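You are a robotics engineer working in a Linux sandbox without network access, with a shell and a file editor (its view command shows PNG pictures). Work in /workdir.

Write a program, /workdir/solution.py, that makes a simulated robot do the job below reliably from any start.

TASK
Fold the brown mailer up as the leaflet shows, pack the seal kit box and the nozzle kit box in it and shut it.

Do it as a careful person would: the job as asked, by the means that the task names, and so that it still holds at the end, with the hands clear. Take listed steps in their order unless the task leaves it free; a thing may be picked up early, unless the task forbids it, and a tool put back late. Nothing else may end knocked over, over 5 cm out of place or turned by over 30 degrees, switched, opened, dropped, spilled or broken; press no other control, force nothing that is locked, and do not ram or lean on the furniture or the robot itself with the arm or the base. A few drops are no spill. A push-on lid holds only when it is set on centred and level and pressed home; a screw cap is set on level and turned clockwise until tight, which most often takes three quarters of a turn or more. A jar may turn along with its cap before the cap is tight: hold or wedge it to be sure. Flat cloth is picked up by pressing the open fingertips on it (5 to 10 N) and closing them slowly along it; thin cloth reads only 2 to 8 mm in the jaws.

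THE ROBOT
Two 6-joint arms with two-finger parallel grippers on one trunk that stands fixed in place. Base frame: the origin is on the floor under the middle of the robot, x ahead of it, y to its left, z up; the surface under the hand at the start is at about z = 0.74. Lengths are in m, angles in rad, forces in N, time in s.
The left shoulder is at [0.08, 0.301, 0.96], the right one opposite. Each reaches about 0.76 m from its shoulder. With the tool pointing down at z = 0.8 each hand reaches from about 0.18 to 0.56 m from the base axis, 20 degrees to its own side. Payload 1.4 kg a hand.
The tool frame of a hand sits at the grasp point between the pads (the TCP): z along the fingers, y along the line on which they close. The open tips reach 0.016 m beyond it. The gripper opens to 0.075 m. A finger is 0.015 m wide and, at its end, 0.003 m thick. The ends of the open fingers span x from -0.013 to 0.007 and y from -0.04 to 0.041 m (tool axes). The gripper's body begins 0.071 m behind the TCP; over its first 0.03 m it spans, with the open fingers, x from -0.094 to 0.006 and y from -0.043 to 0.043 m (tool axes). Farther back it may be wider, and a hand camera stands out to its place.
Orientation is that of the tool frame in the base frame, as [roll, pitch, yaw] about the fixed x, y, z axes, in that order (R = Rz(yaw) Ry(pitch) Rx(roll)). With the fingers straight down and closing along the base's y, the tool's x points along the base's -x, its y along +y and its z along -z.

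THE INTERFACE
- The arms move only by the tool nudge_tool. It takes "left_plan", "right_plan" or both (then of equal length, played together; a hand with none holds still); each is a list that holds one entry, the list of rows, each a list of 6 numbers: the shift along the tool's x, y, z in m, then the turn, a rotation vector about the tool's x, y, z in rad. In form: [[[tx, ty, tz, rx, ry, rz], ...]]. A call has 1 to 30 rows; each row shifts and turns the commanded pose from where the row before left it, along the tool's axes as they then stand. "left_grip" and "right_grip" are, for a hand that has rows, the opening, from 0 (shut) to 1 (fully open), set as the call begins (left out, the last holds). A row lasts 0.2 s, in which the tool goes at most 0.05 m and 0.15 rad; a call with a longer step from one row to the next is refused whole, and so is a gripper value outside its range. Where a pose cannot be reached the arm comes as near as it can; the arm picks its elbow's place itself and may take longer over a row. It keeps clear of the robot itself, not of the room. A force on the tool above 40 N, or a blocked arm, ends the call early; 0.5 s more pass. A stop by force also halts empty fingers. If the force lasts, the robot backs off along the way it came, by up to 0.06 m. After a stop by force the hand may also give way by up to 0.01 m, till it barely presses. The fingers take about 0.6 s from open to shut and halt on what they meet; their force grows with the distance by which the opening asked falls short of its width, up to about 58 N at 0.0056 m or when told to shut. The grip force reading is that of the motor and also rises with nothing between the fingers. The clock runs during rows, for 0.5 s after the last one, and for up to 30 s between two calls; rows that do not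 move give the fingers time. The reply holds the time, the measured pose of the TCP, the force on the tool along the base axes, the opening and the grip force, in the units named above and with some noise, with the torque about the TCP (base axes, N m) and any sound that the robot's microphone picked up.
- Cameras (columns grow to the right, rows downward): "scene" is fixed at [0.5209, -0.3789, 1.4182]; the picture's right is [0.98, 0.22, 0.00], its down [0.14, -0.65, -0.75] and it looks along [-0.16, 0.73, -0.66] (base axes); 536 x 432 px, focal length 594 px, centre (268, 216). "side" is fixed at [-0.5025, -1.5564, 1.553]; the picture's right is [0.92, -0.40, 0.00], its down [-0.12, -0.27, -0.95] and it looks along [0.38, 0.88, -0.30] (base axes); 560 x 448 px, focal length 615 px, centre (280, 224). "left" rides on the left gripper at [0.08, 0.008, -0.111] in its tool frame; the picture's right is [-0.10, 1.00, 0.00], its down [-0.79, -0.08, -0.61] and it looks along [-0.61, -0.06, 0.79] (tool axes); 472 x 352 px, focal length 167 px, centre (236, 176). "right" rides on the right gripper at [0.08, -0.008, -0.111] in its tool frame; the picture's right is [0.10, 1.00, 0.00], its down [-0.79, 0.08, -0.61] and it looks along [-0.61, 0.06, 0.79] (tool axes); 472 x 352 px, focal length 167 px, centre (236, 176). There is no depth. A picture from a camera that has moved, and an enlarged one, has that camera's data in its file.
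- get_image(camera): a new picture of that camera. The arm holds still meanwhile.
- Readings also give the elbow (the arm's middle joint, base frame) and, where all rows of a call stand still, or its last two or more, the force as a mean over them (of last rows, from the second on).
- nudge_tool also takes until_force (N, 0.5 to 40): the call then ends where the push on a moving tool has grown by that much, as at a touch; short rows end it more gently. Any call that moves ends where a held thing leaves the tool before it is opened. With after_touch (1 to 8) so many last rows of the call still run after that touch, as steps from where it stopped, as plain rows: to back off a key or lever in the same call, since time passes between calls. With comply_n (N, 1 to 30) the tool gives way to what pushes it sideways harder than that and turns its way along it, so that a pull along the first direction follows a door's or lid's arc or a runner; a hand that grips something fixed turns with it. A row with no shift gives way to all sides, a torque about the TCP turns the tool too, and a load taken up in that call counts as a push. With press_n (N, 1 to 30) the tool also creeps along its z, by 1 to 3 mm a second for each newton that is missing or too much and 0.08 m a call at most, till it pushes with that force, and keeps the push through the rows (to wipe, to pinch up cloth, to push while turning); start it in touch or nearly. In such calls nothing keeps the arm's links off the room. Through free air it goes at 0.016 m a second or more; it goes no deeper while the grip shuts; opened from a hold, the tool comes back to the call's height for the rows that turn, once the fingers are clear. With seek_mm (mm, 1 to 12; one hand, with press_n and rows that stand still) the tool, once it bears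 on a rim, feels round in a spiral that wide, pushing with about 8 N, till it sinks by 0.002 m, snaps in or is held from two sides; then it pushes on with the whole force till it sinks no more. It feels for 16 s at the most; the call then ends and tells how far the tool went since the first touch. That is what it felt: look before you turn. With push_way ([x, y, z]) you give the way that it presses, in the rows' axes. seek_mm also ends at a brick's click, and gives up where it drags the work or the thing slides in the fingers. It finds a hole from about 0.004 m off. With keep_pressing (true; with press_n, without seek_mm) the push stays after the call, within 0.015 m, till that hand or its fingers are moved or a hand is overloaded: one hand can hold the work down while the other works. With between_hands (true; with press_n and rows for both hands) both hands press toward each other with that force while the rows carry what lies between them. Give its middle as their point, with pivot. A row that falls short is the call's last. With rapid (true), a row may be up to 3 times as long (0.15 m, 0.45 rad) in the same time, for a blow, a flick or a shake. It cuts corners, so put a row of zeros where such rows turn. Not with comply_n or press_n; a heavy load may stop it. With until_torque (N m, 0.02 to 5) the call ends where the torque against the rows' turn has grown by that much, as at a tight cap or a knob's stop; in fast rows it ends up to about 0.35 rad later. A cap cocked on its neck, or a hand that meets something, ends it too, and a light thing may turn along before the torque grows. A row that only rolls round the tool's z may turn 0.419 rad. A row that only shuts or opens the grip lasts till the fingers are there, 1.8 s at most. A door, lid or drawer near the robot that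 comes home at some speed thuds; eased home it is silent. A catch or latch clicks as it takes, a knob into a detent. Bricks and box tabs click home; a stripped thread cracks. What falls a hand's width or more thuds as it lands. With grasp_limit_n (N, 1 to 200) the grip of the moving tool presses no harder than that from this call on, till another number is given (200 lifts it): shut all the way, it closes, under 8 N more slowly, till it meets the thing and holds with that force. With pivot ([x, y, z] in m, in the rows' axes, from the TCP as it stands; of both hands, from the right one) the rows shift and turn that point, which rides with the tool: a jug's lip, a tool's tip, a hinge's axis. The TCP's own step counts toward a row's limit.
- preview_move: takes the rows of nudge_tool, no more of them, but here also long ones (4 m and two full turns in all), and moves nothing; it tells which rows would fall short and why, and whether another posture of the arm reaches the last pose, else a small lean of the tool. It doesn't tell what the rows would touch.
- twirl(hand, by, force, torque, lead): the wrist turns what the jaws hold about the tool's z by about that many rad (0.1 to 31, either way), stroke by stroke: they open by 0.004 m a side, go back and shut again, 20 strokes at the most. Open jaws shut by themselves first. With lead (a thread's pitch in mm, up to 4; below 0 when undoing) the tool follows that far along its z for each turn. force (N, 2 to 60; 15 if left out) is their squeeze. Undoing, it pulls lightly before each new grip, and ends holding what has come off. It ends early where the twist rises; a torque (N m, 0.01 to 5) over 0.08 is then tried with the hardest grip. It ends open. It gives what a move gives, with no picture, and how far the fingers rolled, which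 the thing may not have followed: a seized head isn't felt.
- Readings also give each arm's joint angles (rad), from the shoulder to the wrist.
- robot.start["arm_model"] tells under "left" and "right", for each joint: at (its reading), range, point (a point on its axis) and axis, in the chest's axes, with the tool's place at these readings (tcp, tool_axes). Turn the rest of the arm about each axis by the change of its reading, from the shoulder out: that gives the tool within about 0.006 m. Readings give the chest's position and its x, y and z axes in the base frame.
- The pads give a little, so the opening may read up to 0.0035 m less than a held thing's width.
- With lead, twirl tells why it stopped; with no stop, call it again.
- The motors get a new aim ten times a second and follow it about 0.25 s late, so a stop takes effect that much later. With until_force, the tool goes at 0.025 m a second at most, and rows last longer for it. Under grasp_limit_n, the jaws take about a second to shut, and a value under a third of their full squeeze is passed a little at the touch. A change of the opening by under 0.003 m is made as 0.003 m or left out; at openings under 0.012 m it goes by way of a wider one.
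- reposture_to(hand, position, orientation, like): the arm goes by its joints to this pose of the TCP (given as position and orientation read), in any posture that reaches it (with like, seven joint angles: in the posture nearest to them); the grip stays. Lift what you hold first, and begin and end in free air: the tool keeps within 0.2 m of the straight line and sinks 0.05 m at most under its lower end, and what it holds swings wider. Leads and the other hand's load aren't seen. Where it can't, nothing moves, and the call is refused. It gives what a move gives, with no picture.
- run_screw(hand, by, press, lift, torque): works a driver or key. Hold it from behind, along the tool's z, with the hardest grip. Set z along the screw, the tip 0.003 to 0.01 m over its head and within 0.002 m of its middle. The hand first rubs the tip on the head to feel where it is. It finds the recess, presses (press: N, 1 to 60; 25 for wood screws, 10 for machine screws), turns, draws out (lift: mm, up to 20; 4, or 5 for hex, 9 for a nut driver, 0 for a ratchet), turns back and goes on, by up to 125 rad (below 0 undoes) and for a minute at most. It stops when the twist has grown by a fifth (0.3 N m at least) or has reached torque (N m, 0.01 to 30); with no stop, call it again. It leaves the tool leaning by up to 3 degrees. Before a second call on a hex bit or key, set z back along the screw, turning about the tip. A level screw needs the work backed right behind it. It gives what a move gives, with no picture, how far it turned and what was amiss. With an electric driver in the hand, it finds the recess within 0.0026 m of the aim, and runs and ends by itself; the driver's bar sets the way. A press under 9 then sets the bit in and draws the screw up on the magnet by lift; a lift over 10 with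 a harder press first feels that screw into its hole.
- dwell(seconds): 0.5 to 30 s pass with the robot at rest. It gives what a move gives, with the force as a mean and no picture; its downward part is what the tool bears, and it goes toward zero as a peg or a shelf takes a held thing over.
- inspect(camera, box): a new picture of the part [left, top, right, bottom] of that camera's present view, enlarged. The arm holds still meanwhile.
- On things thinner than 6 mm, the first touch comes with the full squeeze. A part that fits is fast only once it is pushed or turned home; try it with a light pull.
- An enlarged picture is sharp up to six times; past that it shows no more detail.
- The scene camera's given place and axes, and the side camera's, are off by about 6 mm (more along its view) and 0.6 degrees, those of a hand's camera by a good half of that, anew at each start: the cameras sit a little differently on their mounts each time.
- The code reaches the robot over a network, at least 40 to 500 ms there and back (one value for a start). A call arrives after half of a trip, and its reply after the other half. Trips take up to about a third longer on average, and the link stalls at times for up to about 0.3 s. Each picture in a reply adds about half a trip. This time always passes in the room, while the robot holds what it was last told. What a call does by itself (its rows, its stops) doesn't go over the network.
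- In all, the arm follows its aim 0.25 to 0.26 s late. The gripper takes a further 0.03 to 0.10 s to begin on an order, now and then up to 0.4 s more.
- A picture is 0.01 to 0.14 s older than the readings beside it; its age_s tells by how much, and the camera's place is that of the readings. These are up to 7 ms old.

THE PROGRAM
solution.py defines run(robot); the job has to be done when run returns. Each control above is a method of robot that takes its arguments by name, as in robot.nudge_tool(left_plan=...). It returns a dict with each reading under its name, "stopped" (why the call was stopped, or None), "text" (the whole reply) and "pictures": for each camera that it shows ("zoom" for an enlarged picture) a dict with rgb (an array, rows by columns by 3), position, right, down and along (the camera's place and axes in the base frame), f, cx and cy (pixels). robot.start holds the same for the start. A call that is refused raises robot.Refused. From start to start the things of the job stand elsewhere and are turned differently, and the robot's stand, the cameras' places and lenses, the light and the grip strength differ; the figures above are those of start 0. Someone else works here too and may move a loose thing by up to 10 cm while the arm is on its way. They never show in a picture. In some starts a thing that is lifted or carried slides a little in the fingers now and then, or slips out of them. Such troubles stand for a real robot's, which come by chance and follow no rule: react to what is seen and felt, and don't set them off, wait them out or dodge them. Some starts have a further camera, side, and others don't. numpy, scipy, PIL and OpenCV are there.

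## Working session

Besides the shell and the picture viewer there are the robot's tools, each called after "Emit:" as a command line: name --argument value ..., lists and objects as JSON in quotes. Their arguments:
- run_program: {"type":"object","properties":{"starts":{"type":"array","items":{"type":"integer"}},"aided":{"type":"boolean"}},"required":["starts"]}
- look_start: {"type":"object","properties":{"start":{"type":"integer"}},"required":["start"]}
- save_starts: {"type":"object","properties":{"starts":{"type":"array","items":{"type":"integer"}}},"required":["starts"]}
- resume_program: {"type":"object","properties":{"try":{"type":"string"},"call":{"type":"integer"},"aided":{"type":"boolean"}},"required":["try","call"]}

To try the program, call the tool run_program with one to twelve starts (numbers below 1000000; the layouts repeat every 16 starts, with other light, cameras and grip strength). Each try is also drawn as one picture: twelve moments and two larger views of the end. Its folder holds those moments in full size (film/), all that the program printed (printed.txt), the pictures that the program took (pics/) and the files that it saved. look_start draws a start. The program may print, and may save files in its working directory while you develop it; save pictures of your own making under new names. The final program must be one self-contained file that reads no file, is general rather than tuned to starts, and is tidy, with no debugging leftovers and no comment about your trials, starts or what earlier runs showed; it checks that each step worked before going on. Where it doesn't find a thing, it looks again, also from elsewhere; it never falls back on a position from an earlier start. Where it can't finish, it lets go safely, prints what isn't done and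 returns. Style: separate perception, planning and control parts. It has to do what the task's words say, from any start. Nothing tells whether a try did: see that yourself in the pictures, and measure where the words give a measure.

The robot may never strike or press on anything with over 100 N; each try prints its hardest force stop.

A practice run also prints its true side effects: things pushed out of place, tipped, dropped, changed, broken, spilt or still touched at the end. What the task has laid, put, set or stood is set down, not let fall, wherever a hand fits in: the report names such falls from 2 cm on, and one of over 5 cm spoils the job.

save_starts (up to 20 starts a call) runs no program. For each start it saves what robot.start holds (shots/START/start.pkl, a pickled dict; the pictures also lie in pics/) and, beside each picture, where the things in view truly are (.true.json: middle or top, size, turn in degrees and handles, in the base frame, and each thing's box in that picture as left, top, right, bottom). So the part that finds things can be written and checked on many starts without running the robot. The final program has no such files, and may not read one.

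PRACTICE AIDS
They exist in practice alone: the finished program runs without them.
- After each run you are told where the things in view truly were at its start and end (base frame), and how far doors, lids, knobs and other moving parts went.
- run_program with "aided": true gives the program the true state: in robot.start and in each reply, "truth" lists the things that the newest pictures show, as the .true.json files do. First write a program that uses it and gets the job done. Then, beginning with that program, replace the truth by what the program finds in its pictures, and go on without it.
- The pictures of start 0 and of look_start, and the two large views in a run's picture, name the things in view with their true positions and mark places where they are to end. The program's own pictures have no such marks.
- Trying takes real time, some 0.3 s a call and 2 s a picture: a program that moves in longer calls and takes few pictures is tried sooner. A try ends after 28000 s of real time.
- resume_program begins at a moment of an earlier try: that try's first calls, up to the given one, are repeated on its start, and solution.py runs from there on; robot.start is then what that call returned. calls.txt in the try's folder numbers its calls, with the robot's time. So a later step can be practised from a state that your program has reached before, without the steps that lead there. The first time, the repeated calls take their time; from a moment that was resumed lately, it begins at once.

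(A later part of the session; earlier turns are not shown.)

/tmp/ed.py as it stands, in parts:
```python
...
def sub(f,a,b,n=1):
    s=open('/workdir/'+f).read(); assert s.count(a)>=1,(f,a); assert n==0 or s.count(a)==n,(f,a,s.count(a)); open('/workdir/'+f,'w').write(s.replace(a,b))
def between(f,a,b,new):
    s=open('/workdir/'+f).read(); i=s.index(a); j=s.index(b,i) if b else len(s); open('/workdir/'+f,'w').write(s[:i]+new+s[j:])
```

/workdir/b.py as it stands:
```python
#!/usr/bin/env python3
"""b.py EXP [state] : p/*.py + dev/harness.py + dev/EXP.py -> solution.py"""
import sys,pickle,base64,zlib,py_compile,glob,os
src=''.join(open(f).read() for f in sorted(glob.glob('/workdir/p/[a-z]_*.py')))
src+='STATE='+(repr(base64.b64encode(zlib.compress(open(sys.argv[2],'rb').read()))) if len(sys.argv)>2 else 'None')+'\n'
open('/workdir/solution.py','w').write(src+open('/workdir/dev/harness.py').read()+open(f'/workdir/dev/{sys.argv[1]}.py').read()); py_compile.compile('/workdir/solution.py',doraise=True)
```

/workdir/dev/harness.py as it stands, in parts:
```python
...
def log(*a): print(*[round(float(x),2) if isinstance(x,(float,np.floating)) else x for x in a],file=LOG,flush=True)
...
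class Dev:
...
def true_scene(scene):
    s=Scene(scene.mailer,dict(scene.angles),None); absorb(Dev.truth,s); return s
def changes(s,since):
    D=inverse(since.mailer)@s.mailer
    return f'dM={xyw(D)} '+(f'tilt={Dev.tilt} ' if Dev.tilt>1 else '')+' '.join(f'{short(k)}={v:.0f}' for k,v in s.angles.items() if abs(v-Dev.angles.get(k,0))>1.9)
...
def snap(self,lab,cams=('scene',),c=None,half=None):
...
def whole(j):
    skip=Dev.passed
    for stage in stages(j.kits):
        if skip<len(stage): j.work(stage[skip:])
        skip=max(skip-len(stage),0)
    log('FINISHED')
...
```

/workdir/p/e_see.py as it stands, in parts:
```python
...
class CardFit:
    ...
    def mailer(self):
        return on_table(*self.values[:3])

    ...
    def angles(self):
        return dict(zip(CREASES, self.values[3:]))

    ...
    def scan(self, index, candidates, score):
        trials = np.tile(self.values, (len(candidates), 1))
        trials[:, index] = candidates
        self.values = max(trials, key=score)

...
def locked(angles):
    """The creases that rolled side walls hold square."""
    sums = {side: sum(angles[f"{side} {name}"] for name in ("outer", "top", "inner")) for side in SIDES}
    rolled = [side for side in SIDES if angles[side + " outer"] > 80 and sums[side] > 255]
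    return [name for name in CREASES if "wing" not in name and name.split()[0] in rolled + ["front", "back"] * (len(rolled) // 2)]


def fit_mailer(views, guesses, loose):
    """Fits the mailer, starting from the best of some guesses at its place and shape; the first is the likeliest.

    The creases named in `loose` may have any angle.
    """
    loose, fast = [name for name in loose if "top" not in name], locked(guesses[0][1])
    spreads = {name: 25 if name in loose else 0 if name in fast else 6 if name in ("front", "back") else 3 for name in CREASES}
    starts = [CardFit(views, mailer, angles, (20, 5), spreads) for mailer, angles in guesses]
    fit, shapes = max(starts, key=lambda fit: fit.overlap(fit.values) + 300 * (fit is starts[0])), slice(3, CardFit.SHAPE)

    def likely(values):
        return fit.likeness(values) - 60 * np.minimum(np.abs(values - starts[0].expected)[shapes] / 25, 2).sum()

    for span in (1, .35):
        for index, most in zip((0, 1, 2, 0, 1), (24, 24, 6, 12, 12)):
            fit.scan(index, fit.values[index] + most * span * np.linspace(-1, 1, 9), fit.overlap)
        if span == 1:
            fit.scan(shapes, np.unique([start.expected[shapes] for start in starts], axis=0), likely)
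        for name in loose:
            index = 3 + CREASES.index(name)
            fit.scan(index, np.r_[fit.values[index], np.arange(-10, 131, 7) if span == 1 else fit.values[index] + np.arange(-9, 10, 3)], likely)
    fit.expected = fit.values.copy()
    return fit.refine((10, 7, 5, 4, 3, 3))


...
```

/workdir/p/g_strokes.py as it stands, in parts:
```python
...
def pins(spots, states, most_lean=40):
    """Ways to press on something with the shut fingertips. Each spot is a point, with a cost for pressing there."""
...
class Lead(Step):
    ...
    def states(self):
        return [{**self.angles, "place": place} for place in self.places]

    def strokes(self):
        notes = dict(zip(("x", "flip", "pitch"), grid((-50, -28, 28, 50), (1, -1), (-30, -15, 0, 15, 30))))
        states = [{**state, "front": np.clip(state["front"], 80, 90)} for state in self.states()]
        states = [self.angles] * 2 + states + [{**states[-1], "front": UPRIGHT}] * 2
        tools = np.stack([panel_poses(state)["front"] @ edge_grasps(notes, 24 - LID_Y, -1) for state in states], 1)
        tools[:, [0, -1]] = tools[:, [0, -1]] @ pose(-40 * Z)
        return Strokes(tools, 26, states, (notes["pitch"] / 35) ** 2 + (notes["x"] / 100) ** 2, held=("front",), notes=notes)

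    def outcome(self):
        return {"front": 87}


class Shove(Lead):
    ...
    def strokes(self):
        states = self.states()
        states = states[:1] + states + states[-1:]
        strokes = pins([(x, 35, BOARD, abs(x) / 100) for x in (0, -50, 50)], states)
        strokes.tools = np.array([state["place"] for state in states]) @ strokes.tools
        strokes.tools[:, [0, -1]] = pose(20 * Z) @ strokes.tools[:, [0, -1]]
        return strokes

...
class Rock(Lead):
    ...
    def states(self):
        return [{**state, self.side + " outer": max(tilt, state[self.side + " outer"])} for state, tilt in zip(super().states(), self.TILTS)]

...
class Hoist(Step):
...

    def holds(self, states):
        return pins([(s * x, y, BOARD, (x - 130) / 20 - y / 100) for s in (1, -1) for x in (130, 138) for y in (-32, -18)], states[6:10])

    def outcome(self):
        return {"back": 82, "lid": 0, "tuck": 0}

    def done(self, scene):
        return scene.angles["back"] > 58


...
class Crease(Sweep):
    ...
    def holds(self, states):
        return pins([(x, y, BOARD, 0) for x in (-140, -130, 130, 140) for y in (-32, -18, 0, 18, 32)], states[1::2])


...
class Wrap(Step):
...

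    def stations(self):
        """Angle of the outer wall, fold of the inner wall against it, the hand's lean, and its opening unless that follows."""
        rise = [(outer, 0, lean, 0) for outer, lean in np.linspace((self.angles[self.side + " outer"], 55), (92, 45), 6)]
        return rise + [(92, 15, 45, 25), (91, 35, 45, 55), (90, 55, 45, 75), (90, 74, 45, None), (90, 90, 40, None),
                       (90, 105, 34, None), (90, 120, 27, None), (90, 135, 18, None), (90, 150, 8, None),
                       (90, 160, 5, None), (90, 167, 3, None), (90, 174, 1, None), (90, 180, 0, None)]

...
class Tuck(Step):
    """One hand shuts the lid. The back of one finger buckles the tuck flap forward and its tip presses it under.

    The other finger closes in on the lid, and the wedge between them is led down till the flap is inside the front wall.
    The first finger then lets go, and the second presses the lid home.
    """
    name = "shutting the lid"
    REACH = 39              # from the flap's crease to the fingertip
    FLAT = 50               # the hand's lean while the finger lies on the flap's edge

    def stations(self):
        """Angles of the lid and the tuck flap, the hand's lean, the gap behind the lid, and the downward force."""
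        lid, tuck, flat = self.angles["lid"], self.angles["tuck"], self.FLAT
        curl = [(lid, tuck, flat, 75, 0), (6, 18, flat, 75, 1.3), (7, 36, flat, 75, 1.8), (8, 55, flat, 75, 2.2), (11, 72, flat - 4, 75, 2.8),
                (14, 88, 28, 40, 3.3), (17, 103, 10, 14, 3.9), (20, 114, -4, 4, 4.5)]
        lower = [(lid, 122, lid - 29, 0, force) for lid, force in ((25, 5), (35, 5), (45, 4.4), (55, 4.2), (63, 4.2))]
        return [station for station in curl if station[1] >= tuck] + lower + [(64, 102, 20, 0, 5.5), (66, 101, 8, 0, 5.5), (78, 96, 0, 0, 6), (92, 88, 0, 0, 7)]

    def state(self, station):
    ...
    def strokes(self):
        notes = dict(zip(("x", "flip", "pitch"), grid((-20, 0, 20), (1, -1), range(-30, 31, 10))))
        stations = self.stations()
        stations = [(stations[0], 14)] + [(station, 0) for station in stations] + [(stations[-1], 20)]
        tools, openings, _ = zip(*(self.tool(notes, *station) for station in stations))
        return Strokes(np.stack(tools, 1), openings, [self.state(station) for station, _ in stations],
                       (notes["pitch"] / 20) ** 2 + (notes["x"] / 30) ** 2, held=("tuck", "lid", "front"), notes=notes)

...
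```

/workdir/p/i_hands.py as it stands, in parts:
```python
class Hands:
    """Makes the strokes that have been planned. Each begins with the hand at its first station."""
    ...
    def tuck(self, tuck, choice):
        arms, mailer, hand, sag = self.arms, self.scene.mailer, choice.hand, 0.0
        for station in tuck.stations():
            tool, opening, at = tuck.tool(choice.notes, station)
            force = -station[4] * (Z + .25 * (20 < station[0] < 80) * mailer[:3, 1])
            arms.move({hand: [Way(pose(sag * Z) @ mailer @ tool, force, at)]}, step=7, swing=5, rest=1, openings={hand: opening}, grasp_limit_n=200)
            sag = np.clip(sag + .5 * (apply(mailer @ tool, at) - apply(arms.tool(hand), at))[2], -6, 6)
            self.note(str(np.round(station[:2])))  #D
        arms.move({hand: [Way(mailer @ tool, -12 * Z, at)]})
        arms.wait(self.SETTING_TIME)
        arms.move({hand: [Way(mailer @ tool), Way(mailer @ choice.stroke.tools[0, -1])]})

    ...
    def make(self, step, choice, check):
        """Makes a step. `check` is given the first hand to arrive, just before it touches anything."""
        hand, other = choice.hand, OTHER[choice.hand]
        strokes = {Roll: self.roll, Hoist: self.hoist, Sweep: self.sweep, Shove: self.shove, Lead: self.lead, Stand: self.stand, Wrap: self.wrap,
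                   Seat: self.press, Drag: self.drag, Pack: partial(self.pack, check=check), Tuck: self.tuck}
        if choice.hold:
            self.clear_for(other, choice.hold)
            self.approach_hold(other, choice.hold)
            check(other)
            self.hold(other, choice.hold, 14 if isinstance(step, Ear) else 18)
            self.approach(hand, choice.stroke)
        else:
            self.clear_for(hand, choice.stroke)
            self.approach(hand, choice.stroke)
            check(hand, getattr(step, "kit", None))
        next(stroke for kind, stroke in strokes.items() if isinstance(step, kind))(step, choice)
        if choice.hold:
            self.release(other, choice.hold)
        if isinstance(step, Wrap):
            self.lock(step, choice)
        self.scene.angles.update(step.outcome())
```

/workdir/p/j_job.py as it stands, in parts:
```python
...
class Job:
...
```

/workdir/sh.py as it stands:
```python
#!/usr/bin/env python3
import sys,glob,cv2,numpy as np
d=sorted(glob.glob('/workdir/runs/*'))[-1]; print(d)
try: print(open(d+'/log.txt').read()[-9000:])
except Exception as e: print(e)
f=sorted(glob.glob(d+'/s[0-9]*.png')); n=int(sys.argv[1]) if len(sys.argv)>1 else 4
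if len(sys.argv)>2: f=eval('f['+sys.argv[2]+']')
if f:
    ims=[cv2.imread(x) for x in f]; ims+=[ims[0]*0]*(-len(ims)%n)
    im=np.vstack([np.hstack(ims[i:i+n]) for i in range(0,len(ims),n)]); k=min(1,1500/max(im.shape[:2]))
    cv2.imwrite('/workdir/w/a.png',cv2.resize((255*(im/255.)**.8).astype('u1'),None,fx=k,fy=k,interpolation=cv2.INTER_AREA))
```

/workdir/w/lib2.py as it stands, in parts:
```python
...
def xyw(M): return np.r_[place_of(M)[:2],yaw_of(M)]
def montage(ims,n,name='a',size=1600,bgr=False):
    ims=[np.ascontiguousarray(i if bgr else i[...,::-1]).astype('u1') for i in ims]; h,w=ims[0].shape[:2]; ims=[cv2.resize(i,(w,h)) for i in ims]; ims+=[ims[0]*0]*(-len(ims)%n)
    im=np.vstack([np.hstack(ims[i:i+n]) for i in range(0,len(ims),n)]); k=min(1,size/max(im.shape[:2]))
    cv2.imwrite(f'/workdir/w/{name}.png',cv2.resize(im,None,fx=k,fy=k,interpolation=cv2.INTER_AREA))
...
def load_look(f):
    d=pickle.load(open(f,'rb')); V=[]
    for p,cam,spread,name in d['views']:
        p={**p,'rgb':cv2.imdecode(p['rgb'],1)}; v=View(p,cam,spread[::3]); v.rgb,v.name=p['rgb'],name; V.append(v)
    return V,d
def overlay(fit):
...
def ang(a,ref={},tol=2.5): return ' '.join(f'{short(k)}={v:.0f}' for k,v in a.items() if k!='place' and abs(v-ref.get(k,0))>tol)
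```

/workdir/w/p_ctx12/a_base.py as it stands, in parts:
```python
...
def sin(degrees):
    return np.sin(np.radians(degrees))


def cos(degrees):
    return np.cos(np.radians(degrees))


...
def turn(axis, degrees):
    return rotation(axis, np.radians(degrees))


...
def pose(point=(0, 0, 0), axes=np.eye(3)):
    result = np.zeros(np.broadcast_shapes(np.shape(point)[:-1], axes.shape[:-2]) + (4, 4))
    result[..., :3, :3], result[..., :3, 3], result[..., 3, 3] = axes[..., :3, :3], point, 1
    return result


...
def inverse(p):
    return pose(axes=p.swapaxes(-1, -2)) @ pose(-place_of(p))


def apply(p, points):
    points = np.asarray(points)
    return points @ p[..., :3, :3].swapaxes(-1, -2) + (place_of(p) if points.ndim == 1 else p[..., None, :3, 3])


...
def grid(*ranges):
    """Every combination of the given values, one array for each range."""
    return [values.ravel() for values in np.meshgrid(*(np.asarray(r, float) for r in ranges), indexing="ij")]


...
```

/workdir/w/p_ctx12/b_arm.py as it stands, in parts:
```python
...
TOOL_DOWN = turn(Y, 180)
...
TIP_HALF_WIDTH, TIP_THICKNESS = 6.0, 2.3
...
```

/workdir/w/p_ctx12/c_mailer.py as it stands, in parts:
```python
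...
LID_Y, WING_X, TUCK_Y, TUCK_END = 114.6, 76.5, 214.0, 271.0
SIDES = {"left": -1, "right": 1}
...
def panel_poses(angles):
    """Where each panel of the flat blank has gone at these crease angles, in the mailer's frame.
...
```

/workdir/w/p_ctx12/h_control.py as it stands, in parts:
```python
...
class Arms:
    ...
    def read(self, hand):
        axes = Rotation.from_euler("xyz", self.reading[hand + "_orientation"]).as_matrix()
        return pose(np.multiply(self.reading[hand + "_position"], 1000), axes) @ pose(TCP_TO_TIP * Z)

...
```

Emit:
resume_program --try "runs/071_start21" --call 663 --aided true

```text
start 21: the program ran to its end; ended at 1483 s after 34 calls; force stops 0; side effects: none; picture: runs/073_start21/film.png
truly, at the start (base frame, m): brown mailer middle [0.436, -0.169, 0.741], turned -129.0 degrees; seal kit box middle [0.695, -0.013, 0.75], turned 29.0 degrees; brown mailer inside top [0.439, -0.171, 0.743], turned -129.0 degrees; nozzle kit box middle [0.397, -0.498, 0.75], turned -132.0 degrees; port cap middle [0.168, -0.5, 0.751], turned -135.0 degrees; port cap middle [0.124, -0.544, 0.751], turned -135.0 degrees; inlet valve middle [0.253, -0.511, 0.753], turned -135.0 degrees; port cap middle [0.212, -0.456, 0.751], turned -135.0 degrees; port cap middle [0.08, -0.588, 0.751], turned -135.0 degrees; inlet valve middle [0.295, -0.554, 0.753], turned -110.0 degrees; port cap middle [0.036, -0.631, 0.751], turned -135.0 degrees; inlet valve middle [0.338, -0.596, 0.753], turned -85.0 degrees; outlet valve middle [0.09, -0.759, 0.753], turned -110.0 degrees; outlet valve middle [0.133, -0.801, 0.753], turned -85.0 degrees; brown mailer right inner wall middle [0.318, -0.316, 0.741], turned to -0.0 degrees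 (shut 90.0, open 0.0); leaflet middle [0.411, -0.804, 0.873], turned -135.0 degrees
truly, at the end (base frame, m): nozzle kit box middle [0.447, -0.078, 0.773], turned -112.0 degrees; port cap middle [0.212, -0.456, 0.751], turned -135.0 degrees; port cap middle [0.168, -0.5, 0.751], turned -135.0 degrees; inlet valve middle [0.253, -0.511, 0.753], turned -135.0 degrees; port cap middle [0.124, -0.544, 0.751], turned -135.0 degrees; inlet valve middle [0.295, -0.554, 0.753], turned -110.0 degrees; port cap middle [0.08, -0.588, 0.751], turned -135.0 degrees; inlet valve middle [0.338, -0.596, 0.753], turned -85.0 degrees; port cap middle [0.036, -0.631, 0.751], turned -135.0 degrees; brown mailer left wall top middle [0.48, 0.001, 0.804], turned to 91.4 degrees (shut 90.0, open 0.0); brown mailer left outer wall middle [0.481, 0.004, 0.773], turned to 89.6 degrees (shut 90.0, open 0.0); brown mailer left inner wall middle [0.479, -0.002, 0.774], turned to 88.0 degrees (shut 90.0, open 0.0); brown mailer left lid wing middle [0.479, -0.007, 0.779], turned to 89.0 degrees (shut 90.0, open 0.0); outlet valve middle [0.09, -0.759, 0.753], turned -110.0 degrees; brown mailer front wall middle [0.401, -0.06, 0.773], turned to 89.2 degrees (shut 90.0, open 0.0); brown mailer tuck flap middle [0.404, -0.061, 0.772], turned to 88.1 degrees (shut 90.0, open 0.0)
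truly, parts that move: brown mailer right inner wall turns from 90 (shut) to 0 (open) degrees: -0 at the start, -0 to 92.9 on the way, 92.9 at the end; brown mailer left wall top turns from 90 (shut) to 0 (open) degrees: 91.6 at the start, 91.4 to 91.6 on the way, 91.4 at the end; brown mailer left lid wing turns from 90 (shut) to 0 (open) degrees: 88.4 at the start, 88.4 to 89.1 on the way, 89 at the end; brown mailer left outer wall turns from 90 (shut) to 0 (open) degrees: 89.6 at the start, 89.6 to 89.6 on the way, 89.6 at the end; brown mailer left inner wall turns from 90 (shut) to 0 (open) degrees: 87.8 at the start, 87.8 to 88 on the way, 88 at the end; brown mailer tuck flap turns from 90 (shut) to 0 (open) degrees: -7.7 at the start, -7.7 to 115.2 on the way, 88.1 at the end; brown mailer lid turns from 90 (shut) to 0 (open) degrees: 2 at the start, 2 to 91.5 on the way, 91.5 at the end; brown mailer right lid wing turns from 90 (shut) to 0 (open) degrees: 96.6 at the start, 94 to 96.6 on the way, 94 at the end
```

```bash
cd /workdir; ./sh.py 4 | sed -E 's/ (l|r)(t|i|fe|be)=[0-9]+//g' | tr -s ' ' | cut -c1-150 | tail -n 16
```

```text
 [676] [ 20 114] R err[ 2.9 -3. 0.8] w45.6 
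 [677] [ 25 122] R err[ 1.6 -4.5 3.2] w40.1 
 [678] [ 35 122] R err[ 1.7 -6.5 1.5] w40.5 
 [679] [ 45 122] R err[ 2.5 -6.4 -0.5] w40.5 
 ! 680 stopped in row 2 (right hand): the held thing left the tool; the commanded pose is now the measured one
 [682] [ 55 122] R err[ 2.9 -10.4 -8.4] w40.1 dM=[ 0.1 -1.4 0.3] front=91 lid=63 tuck=109 rw=94
 [683] [ 63 122] R err[ 2.5 -10.6 -15. ] w39.9 
 [685] [ 64 102] R err[ 5.5 -13.7 -15.6] w55.9 dM=[ 0.9 -4. -0.1] front=90 lid=72 tuck=103 rw=94
 [686] [ 66 101] R err[ 8.2 -14. -15.3] w75.0 
 [688] [78 96] R err[ 8.1 -11.7 -11.8] w75.0 dM=[ 1.9 -7.7 -0.7] front=90 lid=81 tuck=98 rw=94
 [690] [92 88] R err[ 8.5 -9.2 -8.5] w74.8 dM=[ 2.1 -7.7 -0.7] front=89 lid=92 tuck=88 rw=94
 look36 [697] t=48 ag=0.95/678 dM=[ 1.4 -7. -1.1] front=90 lid=118 tuck=91 ERR [-0.3 0.8 -0.3] 
 saved 23 call 697
FINISHED
took 47.8
```

View /workdir/w/a.png

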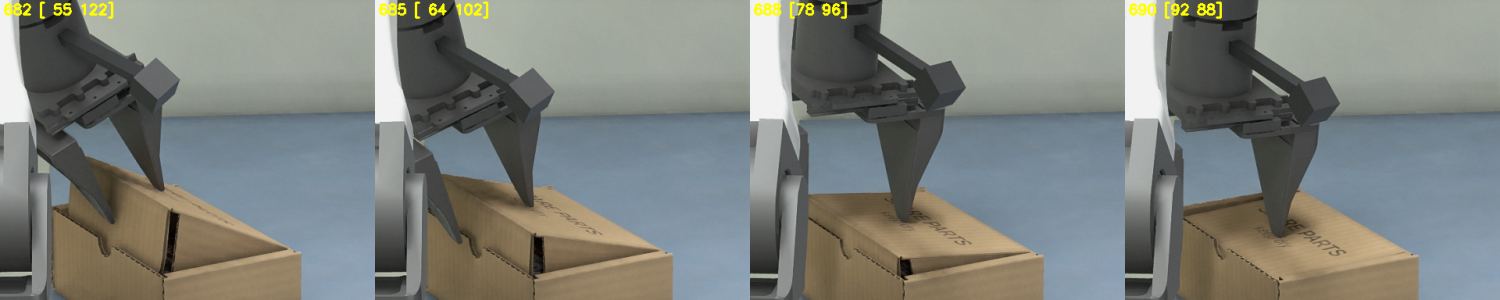

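```bash
cd /workdir; cat > w/t_see.py <<'EOF'
exec(open('/workdir/w/lib2.py').read())
ims=[]
for f in sys.argv[1:]:
    V,d=load_look(f); t=time.time()
    fit=fit_mailer(V,d['guesses'],d['loose'])
    print(f[9:-4],d.get('step','')[:22],f'agr {fit.agreement:.2f}',fit.count,xyw(fit.mailer).round(1),ang(fit.angles),f'{time.time()-t:.1f}s')
    ims+=overlay(fit)
montage(ims[:12],3,size=1500)
EOF
python3 w/t_see.py runs/071_start21/look36.pkl runs/073_start21/look36.pkl; sed -n '668,692p' runs/071_start21/calls.txt | awk '{printf "%s:%s ",$1,$2}'
```

```text
start21/look36 shutting the lid agr 0.93 732 [458.3 -90.8 -99.9] front=87 back=90 lid=54 tuck=66 lfe=90 lbe=90 lw=90 lo=90 lt=108 li=80 rfe=90 rbe=90 rw=96 ro=90 rt=112 ri=74 0.9s
start21/look36 shutting the lid agr 0.95 678 [ 454.2  -77.5 -111.2] front=90 back=90 lid=118 tuck=91 lfe=90 lbe=90 lw=90 lo=90 lt=90 li=90 rfe=90 rbe=90 rw=98 ro=90 rt=90 ri=90 0.9s
668:1436.5 669:1438.0 670:1439.8 671:1441.5 672:1442.9 673:1444.3 674:1445.9 675:1447.7 676:1449.1 677:1450.8 678:1452.8 679:1454.0 680:1455.2 681:1456.4 682:1457.8 683:1459.3 684:1460.6 685:1462.0 686:1463.1 687:1473.7 688:1475.5 689:1481.4 690:1481.5 691:1481.7 692:1481.8 
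```

View /workdir/w/a.png

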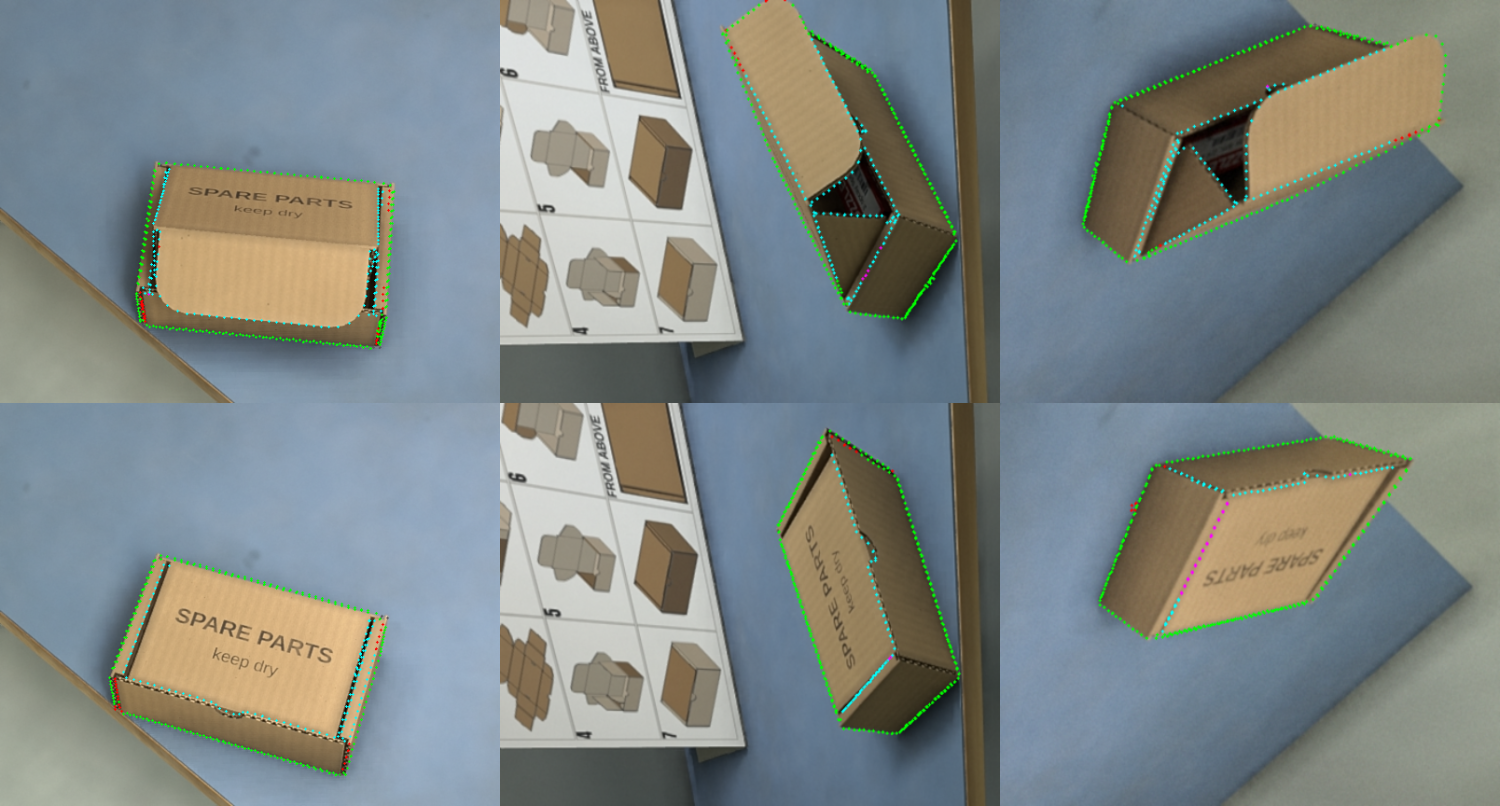

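```bash
cd /workdir; cat > dev/t2.py <<'EOF'
def main(j):
    snap(j.hands,'a',('side','scene','left'),c=(0,0,70),half=120); log(changes(true_scene(j.scene),j.scene))
EOF
./b.py t2 runs/071_start21/22.st; grep -n "wing\|tuck" p/c_mailer.py | cut -c1-220
```

```text
54:        "tuck": Panel(symmetric([(72.3, 214.5), (72.3, 250), (70.6, 257.5), (66, 264.5), (58.8, 269.3),
57:    wing = vec((77.5, 117.6), (84, 118.1), (92.5, 120.7), (103.7, 127.7), (113, 136), (121.8, 146.5),
66:                ("wing", wing, "lid", WING_X), ("outer", outer, "floor", OUTER_X),
```

Emit:
resume_program --try "runs/071_start21" --call 681 --aided true

```text
start 21: the program ran to its end; ended at 1457 s after 3 calls; force stops 0; side effects: spares mailer lid is still touched; spares mailer flap is still touched; picture: runs/074_start21/film.png
truly, at the start (base frame, m): brown mailer middle [0.436, -0.169, 0.741], turned -129.0 degrees; seal kit box middle [0.695, -0.013, 0.75], turned 29.0 degrees; brown mailer inside top [0.439, -0.171, 0.743], turned -129.0 degrees; nozzle kit box middle [0.397, -0.498, 0.75], turned -132.0 degrees; port cap middle [0.168, -0.5, 0.751], turned -135.0 degrees; port cap middle [0.124, -0.544, 0.751], turned -135.0 degrees; inlet valve middle [0.253, -0.511, 0.753], turned -135.0 degrees; port cap middle [0.212, -0.456, 0.751], turned -135.0 degrees; port cap middle [0.08, -0.588, 0.751], turned -135.0 degrees; inlet valve middle [0.295, -0.554, 0.753], turned -110.0 degrees; port cap middle [0.036, -0.631, 0.751], turned -135.0 degrees; inlet valve middle [0.338, -0.596, 0.753], turned -85.0 degrees; outlet valve middle [0.09, -0.759, 0.753], turned -110.0 degrees; outlet valve middle [0.133, -0.801, 0.753], turned -85.0 degrees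; brown mailer right inner wall middle [0.318, -0.316, 0.741], turned to -0.0 degrees (shut 90.0, open 0.0); leaflet middle [0.411, -0.804, 0.873], turned -135.0 degrees
truly, at the end (base frame, m): brown mailer middle [0.451, -0.077, 0.742], turned -110.0 degrees; seal kit box middle [0.448, -0.074, 0.753], turned 69.0 degrees; nozzle kit box middle [0.449, -0.077, 0.773], turned -111.0 degrees; brown mailer tuck flap middle [0.42, -0.065, 0.825], turned to 126.1 degrees (shut 90.0, open 0.0); brown mailer lid middle [0.457, -0.079, 0.829], turned to 59.9 degrees (shut 90.0, open 0.0); brown mailer front wall middle [0.403, -0.059, 0.773], turned to 90.6 degrees (shut 90.0, open 0.0); brown mailer right lid wing middle [0.421, -0.145, 0.808], turned to 95.6 degrees (shut 90.0, open 0.0); brown mailer left lid wing middle [0.474, -0.002, 0.808], turned to 88.4 degrees (shut 90.0, open 0.0); brown mailer left wall top middle [0.481, 0.003, 0.804], turned to 91.5 degrees (shut 90.0, open 0.0); brown mailer right wall top middle [0.422, -0.157, 0.805], turned to 86.5 degrees (shut 90.0, open 0.0); brown mailer back wall middle [0.499, -0.095, 0.773], turned to 91.2 degrees (shut 90.0, open 0.0); brown mailer left inner wall middle [0.48, -0.001, 0.774], turned to 87.8 degrees (shut 90.0, open 0.0); brown mailer right inner wall middle [0.423, -0.153, 0.774], turned to 92.8 degrees (shut 90.0, open 0.0); brown mailer right front ear middle [0.395, -0.147, 0.771], turned to 89.5 degrees (shut 90.0, open 0.0); brown mailer left outer wall middle [0.482, 0.006, 0.773], turned to 89.6 degrees (shut 90.0, open 0.0); brown mailer right outer wall middle [0.42, -0.16, 0.773], turned to 89.6 degrees (shut 90.0, open 0.0)
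truly, parts that move: brown mailer right inner wall turns from 90 (shut) to 0 (open) degrees: -0 at the start, -0 to 92.8 on the way, 92.8 at the end; brown mailer left wall top turns from 90 (shut) to 0 (open) degrees: 91.6 at the start, 91.5 to 91.6 on the way, 91.5 at the end; brown mailer left lid wing turns from 90 (shut) to 0 (open) degrees: 88.4 at the start, 88.4 to 88.4 on the way, 88.4 at the end; brown mailer left outer wall turns from 90 (shut) to 0 (open) degrees: 89.6 at the start, 89.6 to 89.6 on the way, 89.6 at the end; brown mailer left inner wall turns from 90 (shut) to 0 (open) degrees: 87.8 at the start, 87.8 to 87.8 on the way, 87.8 at the end; brown mailer tuck flap turns from 90 (shut) to 0 (open) degrees: -7.7 at the start, -7.7 to 126.3 on the way, 126.1 at the end; brown mailer lid turns from 90 (shut) to 0 (open) degrees: 2 at the start, 2 to 59.9 on the way, 59.9 at the end; brown mailer right lid wing turns from 90 (shut) to 0 (open) degrees: 96.6 at the start, 95.6 to 96.6 on the way, 95.6 at the end
```

```bash
cd /workdir; ./sh.py 3 | tr -s ' ' | cut -c1-150 | tail -n 5
```

```text
/workdir/runs/074_start21
dM=[-0.2 -6.2 0.1] front=91 lid=60 tuck=126 lt=92 li=88 rt=86 ri=93
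took 21.02
```

View /workdir/w/a.png

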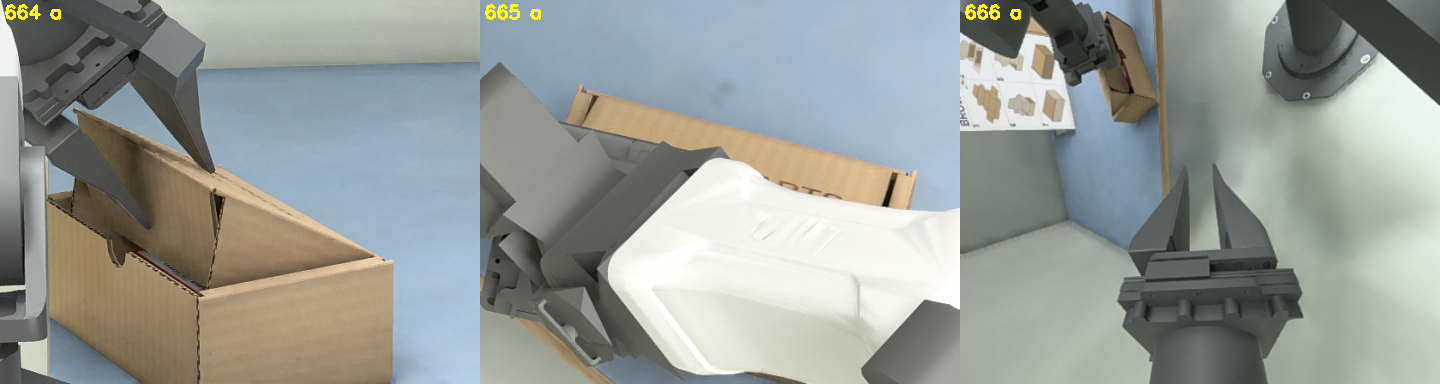

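```bash
cd /workdir; python3 - <<'EOF'
exec(open('/workdir/w/ed.py').read())
f='p/g_strokes.py'
between(f,'''    def stations(self):
        """Angles of the lid and the tuck flap''','''    def strokes(self):
        notes = dict(zip(("x", "flip", "pitch"), grid((-20, 0, 20), (1, -1), range(-30, 31, 10))))''','''    RELEASE = 68            # the lid's angle beyond which the second finger presses on it alone

    def stations(self):
        """Angles of the lid and the tuck flap, the hand's lean, the gap behind the lid (from the release on, the opening),
        and the force toward the back wall and downward."""
        lid, tuck, flat = self.angles["lid"], self.angles["tuck"], self.FLAT
        if lid < 22:
            curl = [(6, 18, flat, 75, 0, 1.3), (7, 36, flat, 75, 0, 1.8), (8, 55, flat, 75, 0, 2.2), (11, 72, flat - 4, 75, 0, 2.8),
                    (14, 88, 28, 40, 0, 3.3), (17, 103, 10, 14, 0, 3.9), (20, 114, -4, 4, 0, 4.5), (25, 122, -4, 0, -1.2, 5)]
        else:
            curl = [(lid, 80, 10, 12, 1.3, .5), (min(lid, 46), 95, 10, 10, 2.5, .6), (min(lid, 38), 110, 8, 4, 3.4, 1.2), (35, 122, 6, 0, 1, 3)]
        curl = [station for station in curl if station[1] >= min(tuck, 110)]
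        lower = [(lid, 122, lid - 29, 0, -force / 4, force) for lid, force in ((35, 5), (45, 4.4), (55, 4.2), (63, 4.4))]
        press = [(68, 118, 36, 0, -1, 5), (70, 101, 22, 44, -1, 6), (72, 100, 10, 48, -1, 6), (75, 98, 2, 54, -1, 6),
                 (79, 96, 0, 62, -1, 6), (85, 92, 0, 70, 0, 6.5), (92, 88, 0, 70, 0, 7)]
        return [(lid, tuck, *curl[0][2:4], 0, 0)] + curl + lower + press

    def state(self, station):
        wings = {side + " wing": max(self.angles[side + " wing"], 90 if station[0] > 20 else 0) for side in SIDES}
        return {**self.angles, **wings, "lid": station[0], "tuck": station[1]}

    def tool(self, notes, station, lift=0.0):
        """The hand's pose, its opening, and the point of it that bears on the card."""
        lid, tuck, lean, gap = station[:4]
        poses, flip = panel_poses(self.state(station)), np.asarray(notes["flip"])
        if lid > self.RELEASE and tuck > 85:
            spot, opening, finger = apply(poses["lid"], (0, TUCK_Y - self.REACH, 0)), gap, 1
        else:
            slope, beyond = max(lean + 9.5 - lid - tuck, 0), TUCK_END - TUCK_Y - self.REACH
            spot = apply(poses["tuck"], (0, TUCK_END - beyond * cos(slope), -beyond * sin(slope))) + TIP_THICKNESS * sin(max(lean, 0)) * Z
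            opening, finger = min(apply(inverse(poses["lid"]), spot)[2] / max(cos(lid - lean), .1) + gap, 56 if lid < 22 else 70), -1
        at = np.stack([TIP_HALF_WIDTH * np.sign(notes["pitch"]), finger * flip * opening / 2, 0 * flip], -1)
        axes = turn(X, lean) @ turn(Z, 90 - 90 * flip) @ TOOL_DOWN @ turn(Y, -notes["pitch"])
        return pose(spot + np.multiply.outer(notes["x"], X) + lift * Z) @ axes @ pose(-at), opening, at

''')
sub(f,'''finger lies on the flap's edge

    RELEASE''','''finger lies on the flap's edge
    RELEASE''')
f='p/i_hands.py'
sub(f,'''            force = -station[4] * (Z + .25 * (20 < station[0] < 80) * mailer[:3, 1])
''','''            force = mailer[:3, :3] @ (0, station[4], -station[5])
''')
sub(f,'''            sag = np.clip(sag + .5 * (apply(mailer @ tool, at) - apply(arms.tool(hand), at))[2], -6, 6)
''','''            sag = np.clip(sag + .5 * (apply(mailer @ tool, at) - apply(arms.tool(hand), at))[2], -6, 6 if station[0] < 55 else 2)
''')
f='p/e_see.py'
sub(f,'''            fit.scan(index, np.r_[fit.values[index], np.arange(-10, 131, 7) if span == 1 else fit.values[index] + np.arange(-9, 10, 3)], likely)''',
'''            trials = np.r_[fit.values[index], np.arange(-10, 131, 7) if span == 1 else fit.values[index] + np.arange(-9, 10, 3)]
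            fit.scan(index, np.minimum(trials, 90 if name == "lid" else 140), likely)''')
EOF
cat > dev/t1.py <<'EOF'
def main(j):
    j.scene.angles|=dict.fromkeys(locked(j.scene.angles),90.)
    st=Tuck.stations
    def bad(self): 
        s=st(self); return s if self.angles['lid']>22 else s[:10]+[(45,122,16,0,-1,4),(50,70,0,20,0,2),(75,45,0,20,0,3)]
    Tuck.stations=bad
    n=Hands.note
    def note(self,lab):
        Dev.watch=("shutting",) if self.scene.angles['lid']>22 and lab.startswith(('[46','[ 38','[ 35','[ 68','[ 70','[75','[92','[5')) else (); n(self,lab)
    Hands.note=note
    Job.ATTEMPTS=2; whole(j)
EOF
./b.py t1 runs/071_start21/22.st
```

```text
(no output)
```

Emit:
resume_program --try "runs/071_start21" --call 663 --aided true

```text
start 21: the program ran to its end; ended at 1529 s after 64 calls; force stops 0; side effects: none; picture: runs/075_start21/film.png
truly, at the start (base frame, m): brown mailer middle [0.436, -0.169, 0.741], turned -129.0 degrees; seal kit box middle [0.695, -0.013, 0.75], turned 29.0 degrees; brown mailer inside top [0.439, -0.171, 0.743], turned -129.0 degrees; nozzle kit box middle [0.397, -0.498, 0.75], turned -132.0 degrees; port cap middle [0.168, -0.5, 0.751], turned -135.0 degrees; port cap middle [0.124, -0.544, 0.751], turned -135.0 degrees; inlet valve middle [0.253, -0.511, 0.753], turned -135.0 degrees; port cap middle [0.212, -0.456, 0.751], turned -135.0 degrees; port cap middle [0.08, -0.588, 0.751], turned -135.0 degrees; inlet valve middle [0.295, -0.554, 0.753], turned -110.0 degrees; port cap middle [0.036, -0.631, 0.751], turned -135.0 degrees; inlet valve middle [0.338, -0.596, 0.753], turned -85.0 degrees; outlet valve middle [0.09, -0.759, 0.753], turned -110.0 degrees; outlet valve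 middle [0.133, -0.801, 0.753], turned -85.0 degrees; brown mailer right inner wall middle [0.318, -0.316, 0.741], turned to -0.0 degrees (shut 90.0, open 0.0); leaflet middle [0.411, -0.804, 0.873], turned -135.0 degrees
truly, at the end (base frame, m): brown mailer middle [0.535, -0.114, 0.741], turned -94.0 degrees; brown mailer inside top [0.539, -0.114, 0.743], turned -94.0 degrees; nozzle kit box middle [0.527, -0.113, 0.773], turned -94.0 degrees; port cap middle [0.212, -0.456, 0.751], turned -135.0 degrees; port cap middle [0.168, -0.5, 0.751], turned -135.0 degrees; inlet valve middle [0.253, -0.511, 0.753], turned -135.0 degrees; port cap middle [0.124, -0.544, 0.751], turned -135.0 degrees; inlet valve middle [0.295, -0.554, 0.753], turned -110.0 degrees; port cap middle [0.08, -0.588, 0.751], turned -135.0 degrees; inlet valve middle [0.338, -0.596, 0.753], turned -85.0 degrees; port cap middle [0.036, -0.631, 0.751], turned -135.0 degrees; outlet valve middle [0.09, -0.759, 0.753], turned -110.0 degrees; brown mailer left wall top middle [0.541, -0.029, 0.804], turned to 91.2 degrees (shut 90.0, open 0.0); brown mailer left lid wing middle [0.537, -0.036, 0.815], turned to 88.3 degrees (shut 90.0, open 0.0); leaflet middle [0.411, -0.804, 0.873], turned -135.0 degrees; outlet valve middle [0.133, -0.801, 0.753], turned -85.0 degrees
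truly, parts that move: brown mailer right inner wall turns from 90 (shut) to 0 (open) degrees: -0 at the start, -0 to 93.1 on the way, 93.1 at the end; brown mailer left wall top turns from 90 (shut) to 0 (open) degrees: 91.6 at the start, 91.2 to 91.6 on the way, 91.2 at the end; brown mailer left lid wing turns from 90 (shut) to 0 (open) degrees: 88.4 at the start, 88.3 to 88.9 on the way, 88.3 at the end; brown mailer left outer wall turns from 90 (shut) to 0 (open) degrees: 89.6 at the start, 89.6 to 89.6 on the way, 89.6 at the end; brown mailer left inner wall turns from 90 (shut) to 0 (open) degrees: 87.8 at the start, 87.8 to 88.2 on the way, 88.2 at the end; brown mailer tuck flap turns from 90 (shut) to 0 (open) degrees: -7.7 at the start, -7.7 to 113.4 on the way, 69.9 at the end; brown mailer lid turns from 90 (shut) to 0 (open) degrees: 2 at the start, 2 to 86.5 on the way, 60.9 at the end; brown mailer right lid wing turns from 90 (shut) to 0 (open) degrees: 96.6 at the start, 95.2 to 96.6 on the way, 95.2 at the end
```

```bash
cd /workdir; ./sh.py 5 | sed -E 's/ (l|r)(t|i|fe|be)=[0-9]+//g' | tr -s ' ' | cut -c1-150 | tail -n 24
```

```text
 [681] [50 70] R err[ 2.4 -0.4 -4.3] w69.7 
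 [682] [75 45] R err[ 1.5 2.7 -1.6] w69.5 
 look36 [689] t=43 ag=0.97/728 dM=[7.6 6. 7. ] front=90 lid=54 tuck=52 ERR [ 0.4 -0.1 -0.3] 
STEP shutting the lid right 0.0 x=0.0 flip=-1.0 pitch=0.0
 [696] [54. 52.] R err[-0.7 -1.8 0.1] w54.6 dM=[-0.1 0. 0.3]
 [698] [54. 80.] R err[-0.2 0.5 -0.7] w66.8 dM=[-0.2 10.2 0.3] lid=57 tuck=62
 [700] [46 95] R err[-2.4 9.1 0.5] w59.6 dM=[-1.3 23.5 0.4] tuck=62
 [702] [ 38 110] R err[-2.2 15.8 1.7] w48.7 dM=[-1.2 35.9 0.4] tuck=61
 [704] [ 35 122] R err[-1.8 3.3 -7.6] w40.7 dM=[-1.4 37.8 0.2] lid=58 tuck=60
 [706] [ 35 122] R err[ -0.9 -6.9 -14.6] w40.7 dM=[-1.2 37.6 0.3] lid=62 tuck=55
 [707] [ 45 122] R err[ 0.9 -10.6 -19.3] w40.7 
 [708] [ 55 122] R err[ 2.3 -11.1 -18.4] w40.7 
 [709] [ 63 122] R err[ 3.4 -11.4 -19.8] w40.7 
 [711] [ 68 118] R err[ 4.9 -15.8 -20.2] w40.7 dM=[-1.5 35.6 1.2] lid=83 tuck=54
 [713] [ 70 101] R err[ 5.2 -21.9 -21.8] w43.9 dM=[-1.3 36.9 1.1] lid=80 tuck=54
 [714] [ 72 100] R err[ 5.2 -21.5 -19.6] w47.7 
 [716] [75 98] R err[ 4.4 -18.5 -17. ] w53.8 dM=[-1.3 40.6 1.1] lid=79 tuck=55
 [717] [79 96] R err[ 2.3 -17.4 -16.9] w61.7 
 [718] [85 92] R err[ 3. -11.9 -19. ] w69.7 
 [720] [92 88] R err[ 2.8 -12.7 -16.8] w69.5 dM=[-1.4 46.6 0.7] lid=85 tuck=59
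 look37 [727] t=87 ag=0.96/678 dM=[ 7.8 78.6 9.1] tuck=55 ERR [ 0.4 -0.4 -0.3] 
ABORT shutting the lid did not work
took 86.73
```

View /workdir/w/a.png

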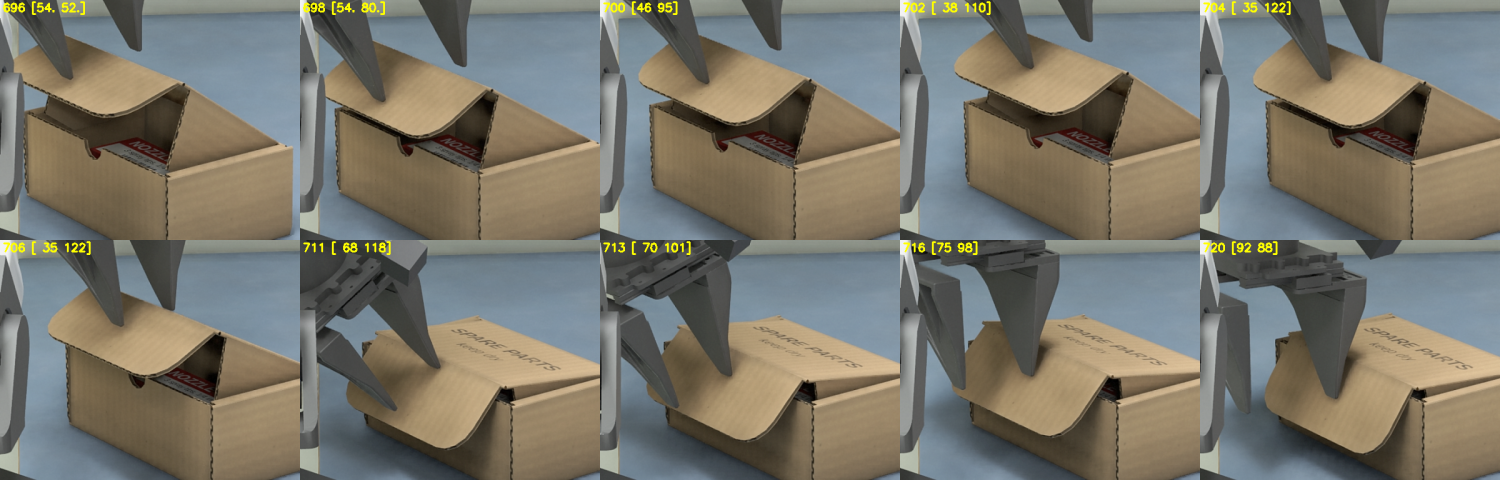

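```bash
cd /workdir; python3 - <<'EOF'
exec(open('/workdir/w/ed.py').read())
f='p/g_strokes.py'
sub(f,'[(stations[-1], 20)]','[(stations[-1], 70)]')
sub(f,'''    def outcome(self):
        return {"lid": 90,''','''    def holds(self, states):
        """A lid that already leans is pushed from the front, which would slide the mailer."""
        if self.angles["lid"] >= 22:
            presses = pins([(s * 86.5, y, 66, abs(y) / 100) for s in (1, -1) for y in (-25, 0, 25)], states[1::4], 50)
            return replace(presses, cost=presses.cost + 2 * np.abs(presses.tools[:, 0, 0, 0]) ** 4)
        return None

    def outcome(self):
        return {"lid": 90,''')
sub('p/i_hands.py','14 if isinstance(step, Ear) else 18','14 if isinstance(step, (Ear, Tuck)) else 18')
EOF
./b.py t1 runs/071_start21/22.st
```

```text
(no output)
```

Emit:
resume_program --try "runs/071_start21" --call 663 --aided true

```text
start 21: the program ran to its end; ended at 1531 s after 52 calls; force stops 0; side effects: none; picture: runs/076_start21/film.png
truly, at the start (base frame, m): brown mailer middle [0.436, -0.169, 0.741], turned -129.0 degrees; seal kit box middle [0.695, -0.013, 0.75], turned 29.0 degrees; brown mailer inside top [0.439, -0.171, 0.743], turned -129.0 degrees; nozzle kit box middle [0.397, -0.498, 0.75], turned -132.0 degrees; port cap middle [0.168, -0.5, 0.751], turned -135.0 degrees; port cap middle [0.124, -0.544, 0.751], turned -135.0 degrees; inlet valve middle [0.253, -0.511, 0.753], turned -135.0 degrees; port cap middle [0.212, -0.456, 0.751], turned -135.0 degrees; port cap middle [0.08, -0.588, 0.751], turned -135.0 degrees; inlet valve middle [0.295, -0.554, 0.753], turned -110.0 degrees; port cap middle [0.036, -0.631, 0.751], turned -135.0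 degrees; inlet valve middle [0.338, -0.596, 0.753], turned -85.0 degrees; outlet valve middle [0.09, -0.759, 0.753], turned -110.0 degrees; outlet valve middle [0.133, -0.801, 0.753], turned -85.0 degrees; brown mailer right inner wall middle [0.318, -0.316, 0.741], turned to -0.0 degrees (shut 90.0, open 0.0); leaflet middle [0.411, -0.804, 0.873], turned -135.0 degrees
truly, at the end (base frame, m): nozzle kit box middle [0.442, -0.106, 0.773], turned -98.0 degrees; inlet valve middle [0.253, -0.511, 0.753], turned -135.0 degrees; inlet valve middle [0.295, -0.554, 0.753], turned -110.0 degrees; port cap middle [0.212, -0.456, 0.751], turned -135.0 degrees; inlet valve middle [0.338, -0.596, 0.753], turned -85.0 degrees; port cap middle [0.168, -0.5, 0.751], turned -135.0 degrees; port cap middle [0.124, -0.544, 0.751], turned -135.0 degrees; brown mailer left lid wing middle [0.453, -0.029, 0.815], turned to 88.5 degrees (shut 90.0, open 0.0); brown mailer left wall top middle [0.458, -0.022, 0.804], turned to 91.0 degrees (shut 90.0, open 0.0); port cap middle [0.08, -0.588, 0.751], turned -135.0 degrees; brown mailer left outer wall middle [0.458, -0.019, 0.773], turned to 89.6 degrees (shut 90.0, open 0.0); brown mailer left inner wall middle [0.457, -0.026, 0.774], turned to 88.3 degrees (shut 90.0, open 0.0); brown mailer right wall top middle [0.436, -0.191, 0.805], turned to 86.2 degrees (shut 90.0, open 0.0); brown mailer tuck flap middle [0.389, -0.099, 0.858], turned to 46.3 degrees (shut 90.0, open 0.0); brown mailer right lid wing middle [0.433, -0.18, 0.815], turned to 95.8 degrees (shut 90.0, open 0.0); leaflet middle [0.411, -0.804, 0.873], turned -135.0 degrees
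truly, parts that move: brown mailer right inner wall turns from 90 (shut) to 0 (open) degrees: -0 at the start, -0 to 93.1 on the way, 93.1 at the end; brown mailer left wall top turns from 90 (shut) to 0 (open) degrees: 91.6 at the start, 91 to 91.6 on the way, 91 at the end; brown mailer left lid wing turns from 90 (shut) to 0 (open) degrees: 88.4 at the start, 88.2 to 88.9 on the way, 88.5 at the end; brown mailer left outer wall turns from 90 (shut) to 0 (open) degrees: 89.6 at the start, 89.6 to 89.6 on the way, 89.6 at the end; brown mailer left inner wall turns from 90 (shut) to 0 (open) degrees: 87.8 at the start, 87.8 to 88.3 on the way, 88.3 at the end; brown mailer tuck flap turns from 90 (shut) to 0 (open) degrees: -7.7 at the start, -7.7 to 115.2 on the way, 46.3 at the end; brown mailer lid turns from 90 (shut) to 0 (open) degrees: 2 at the start, 2 to 86.2 on the way, 53 at the end; brown mailer right lid wing turns from 90 (shut) to 0 (open) degrees: 96.6 at the start, 95.8 to 96.6 on the way, 95.8 at the end
```

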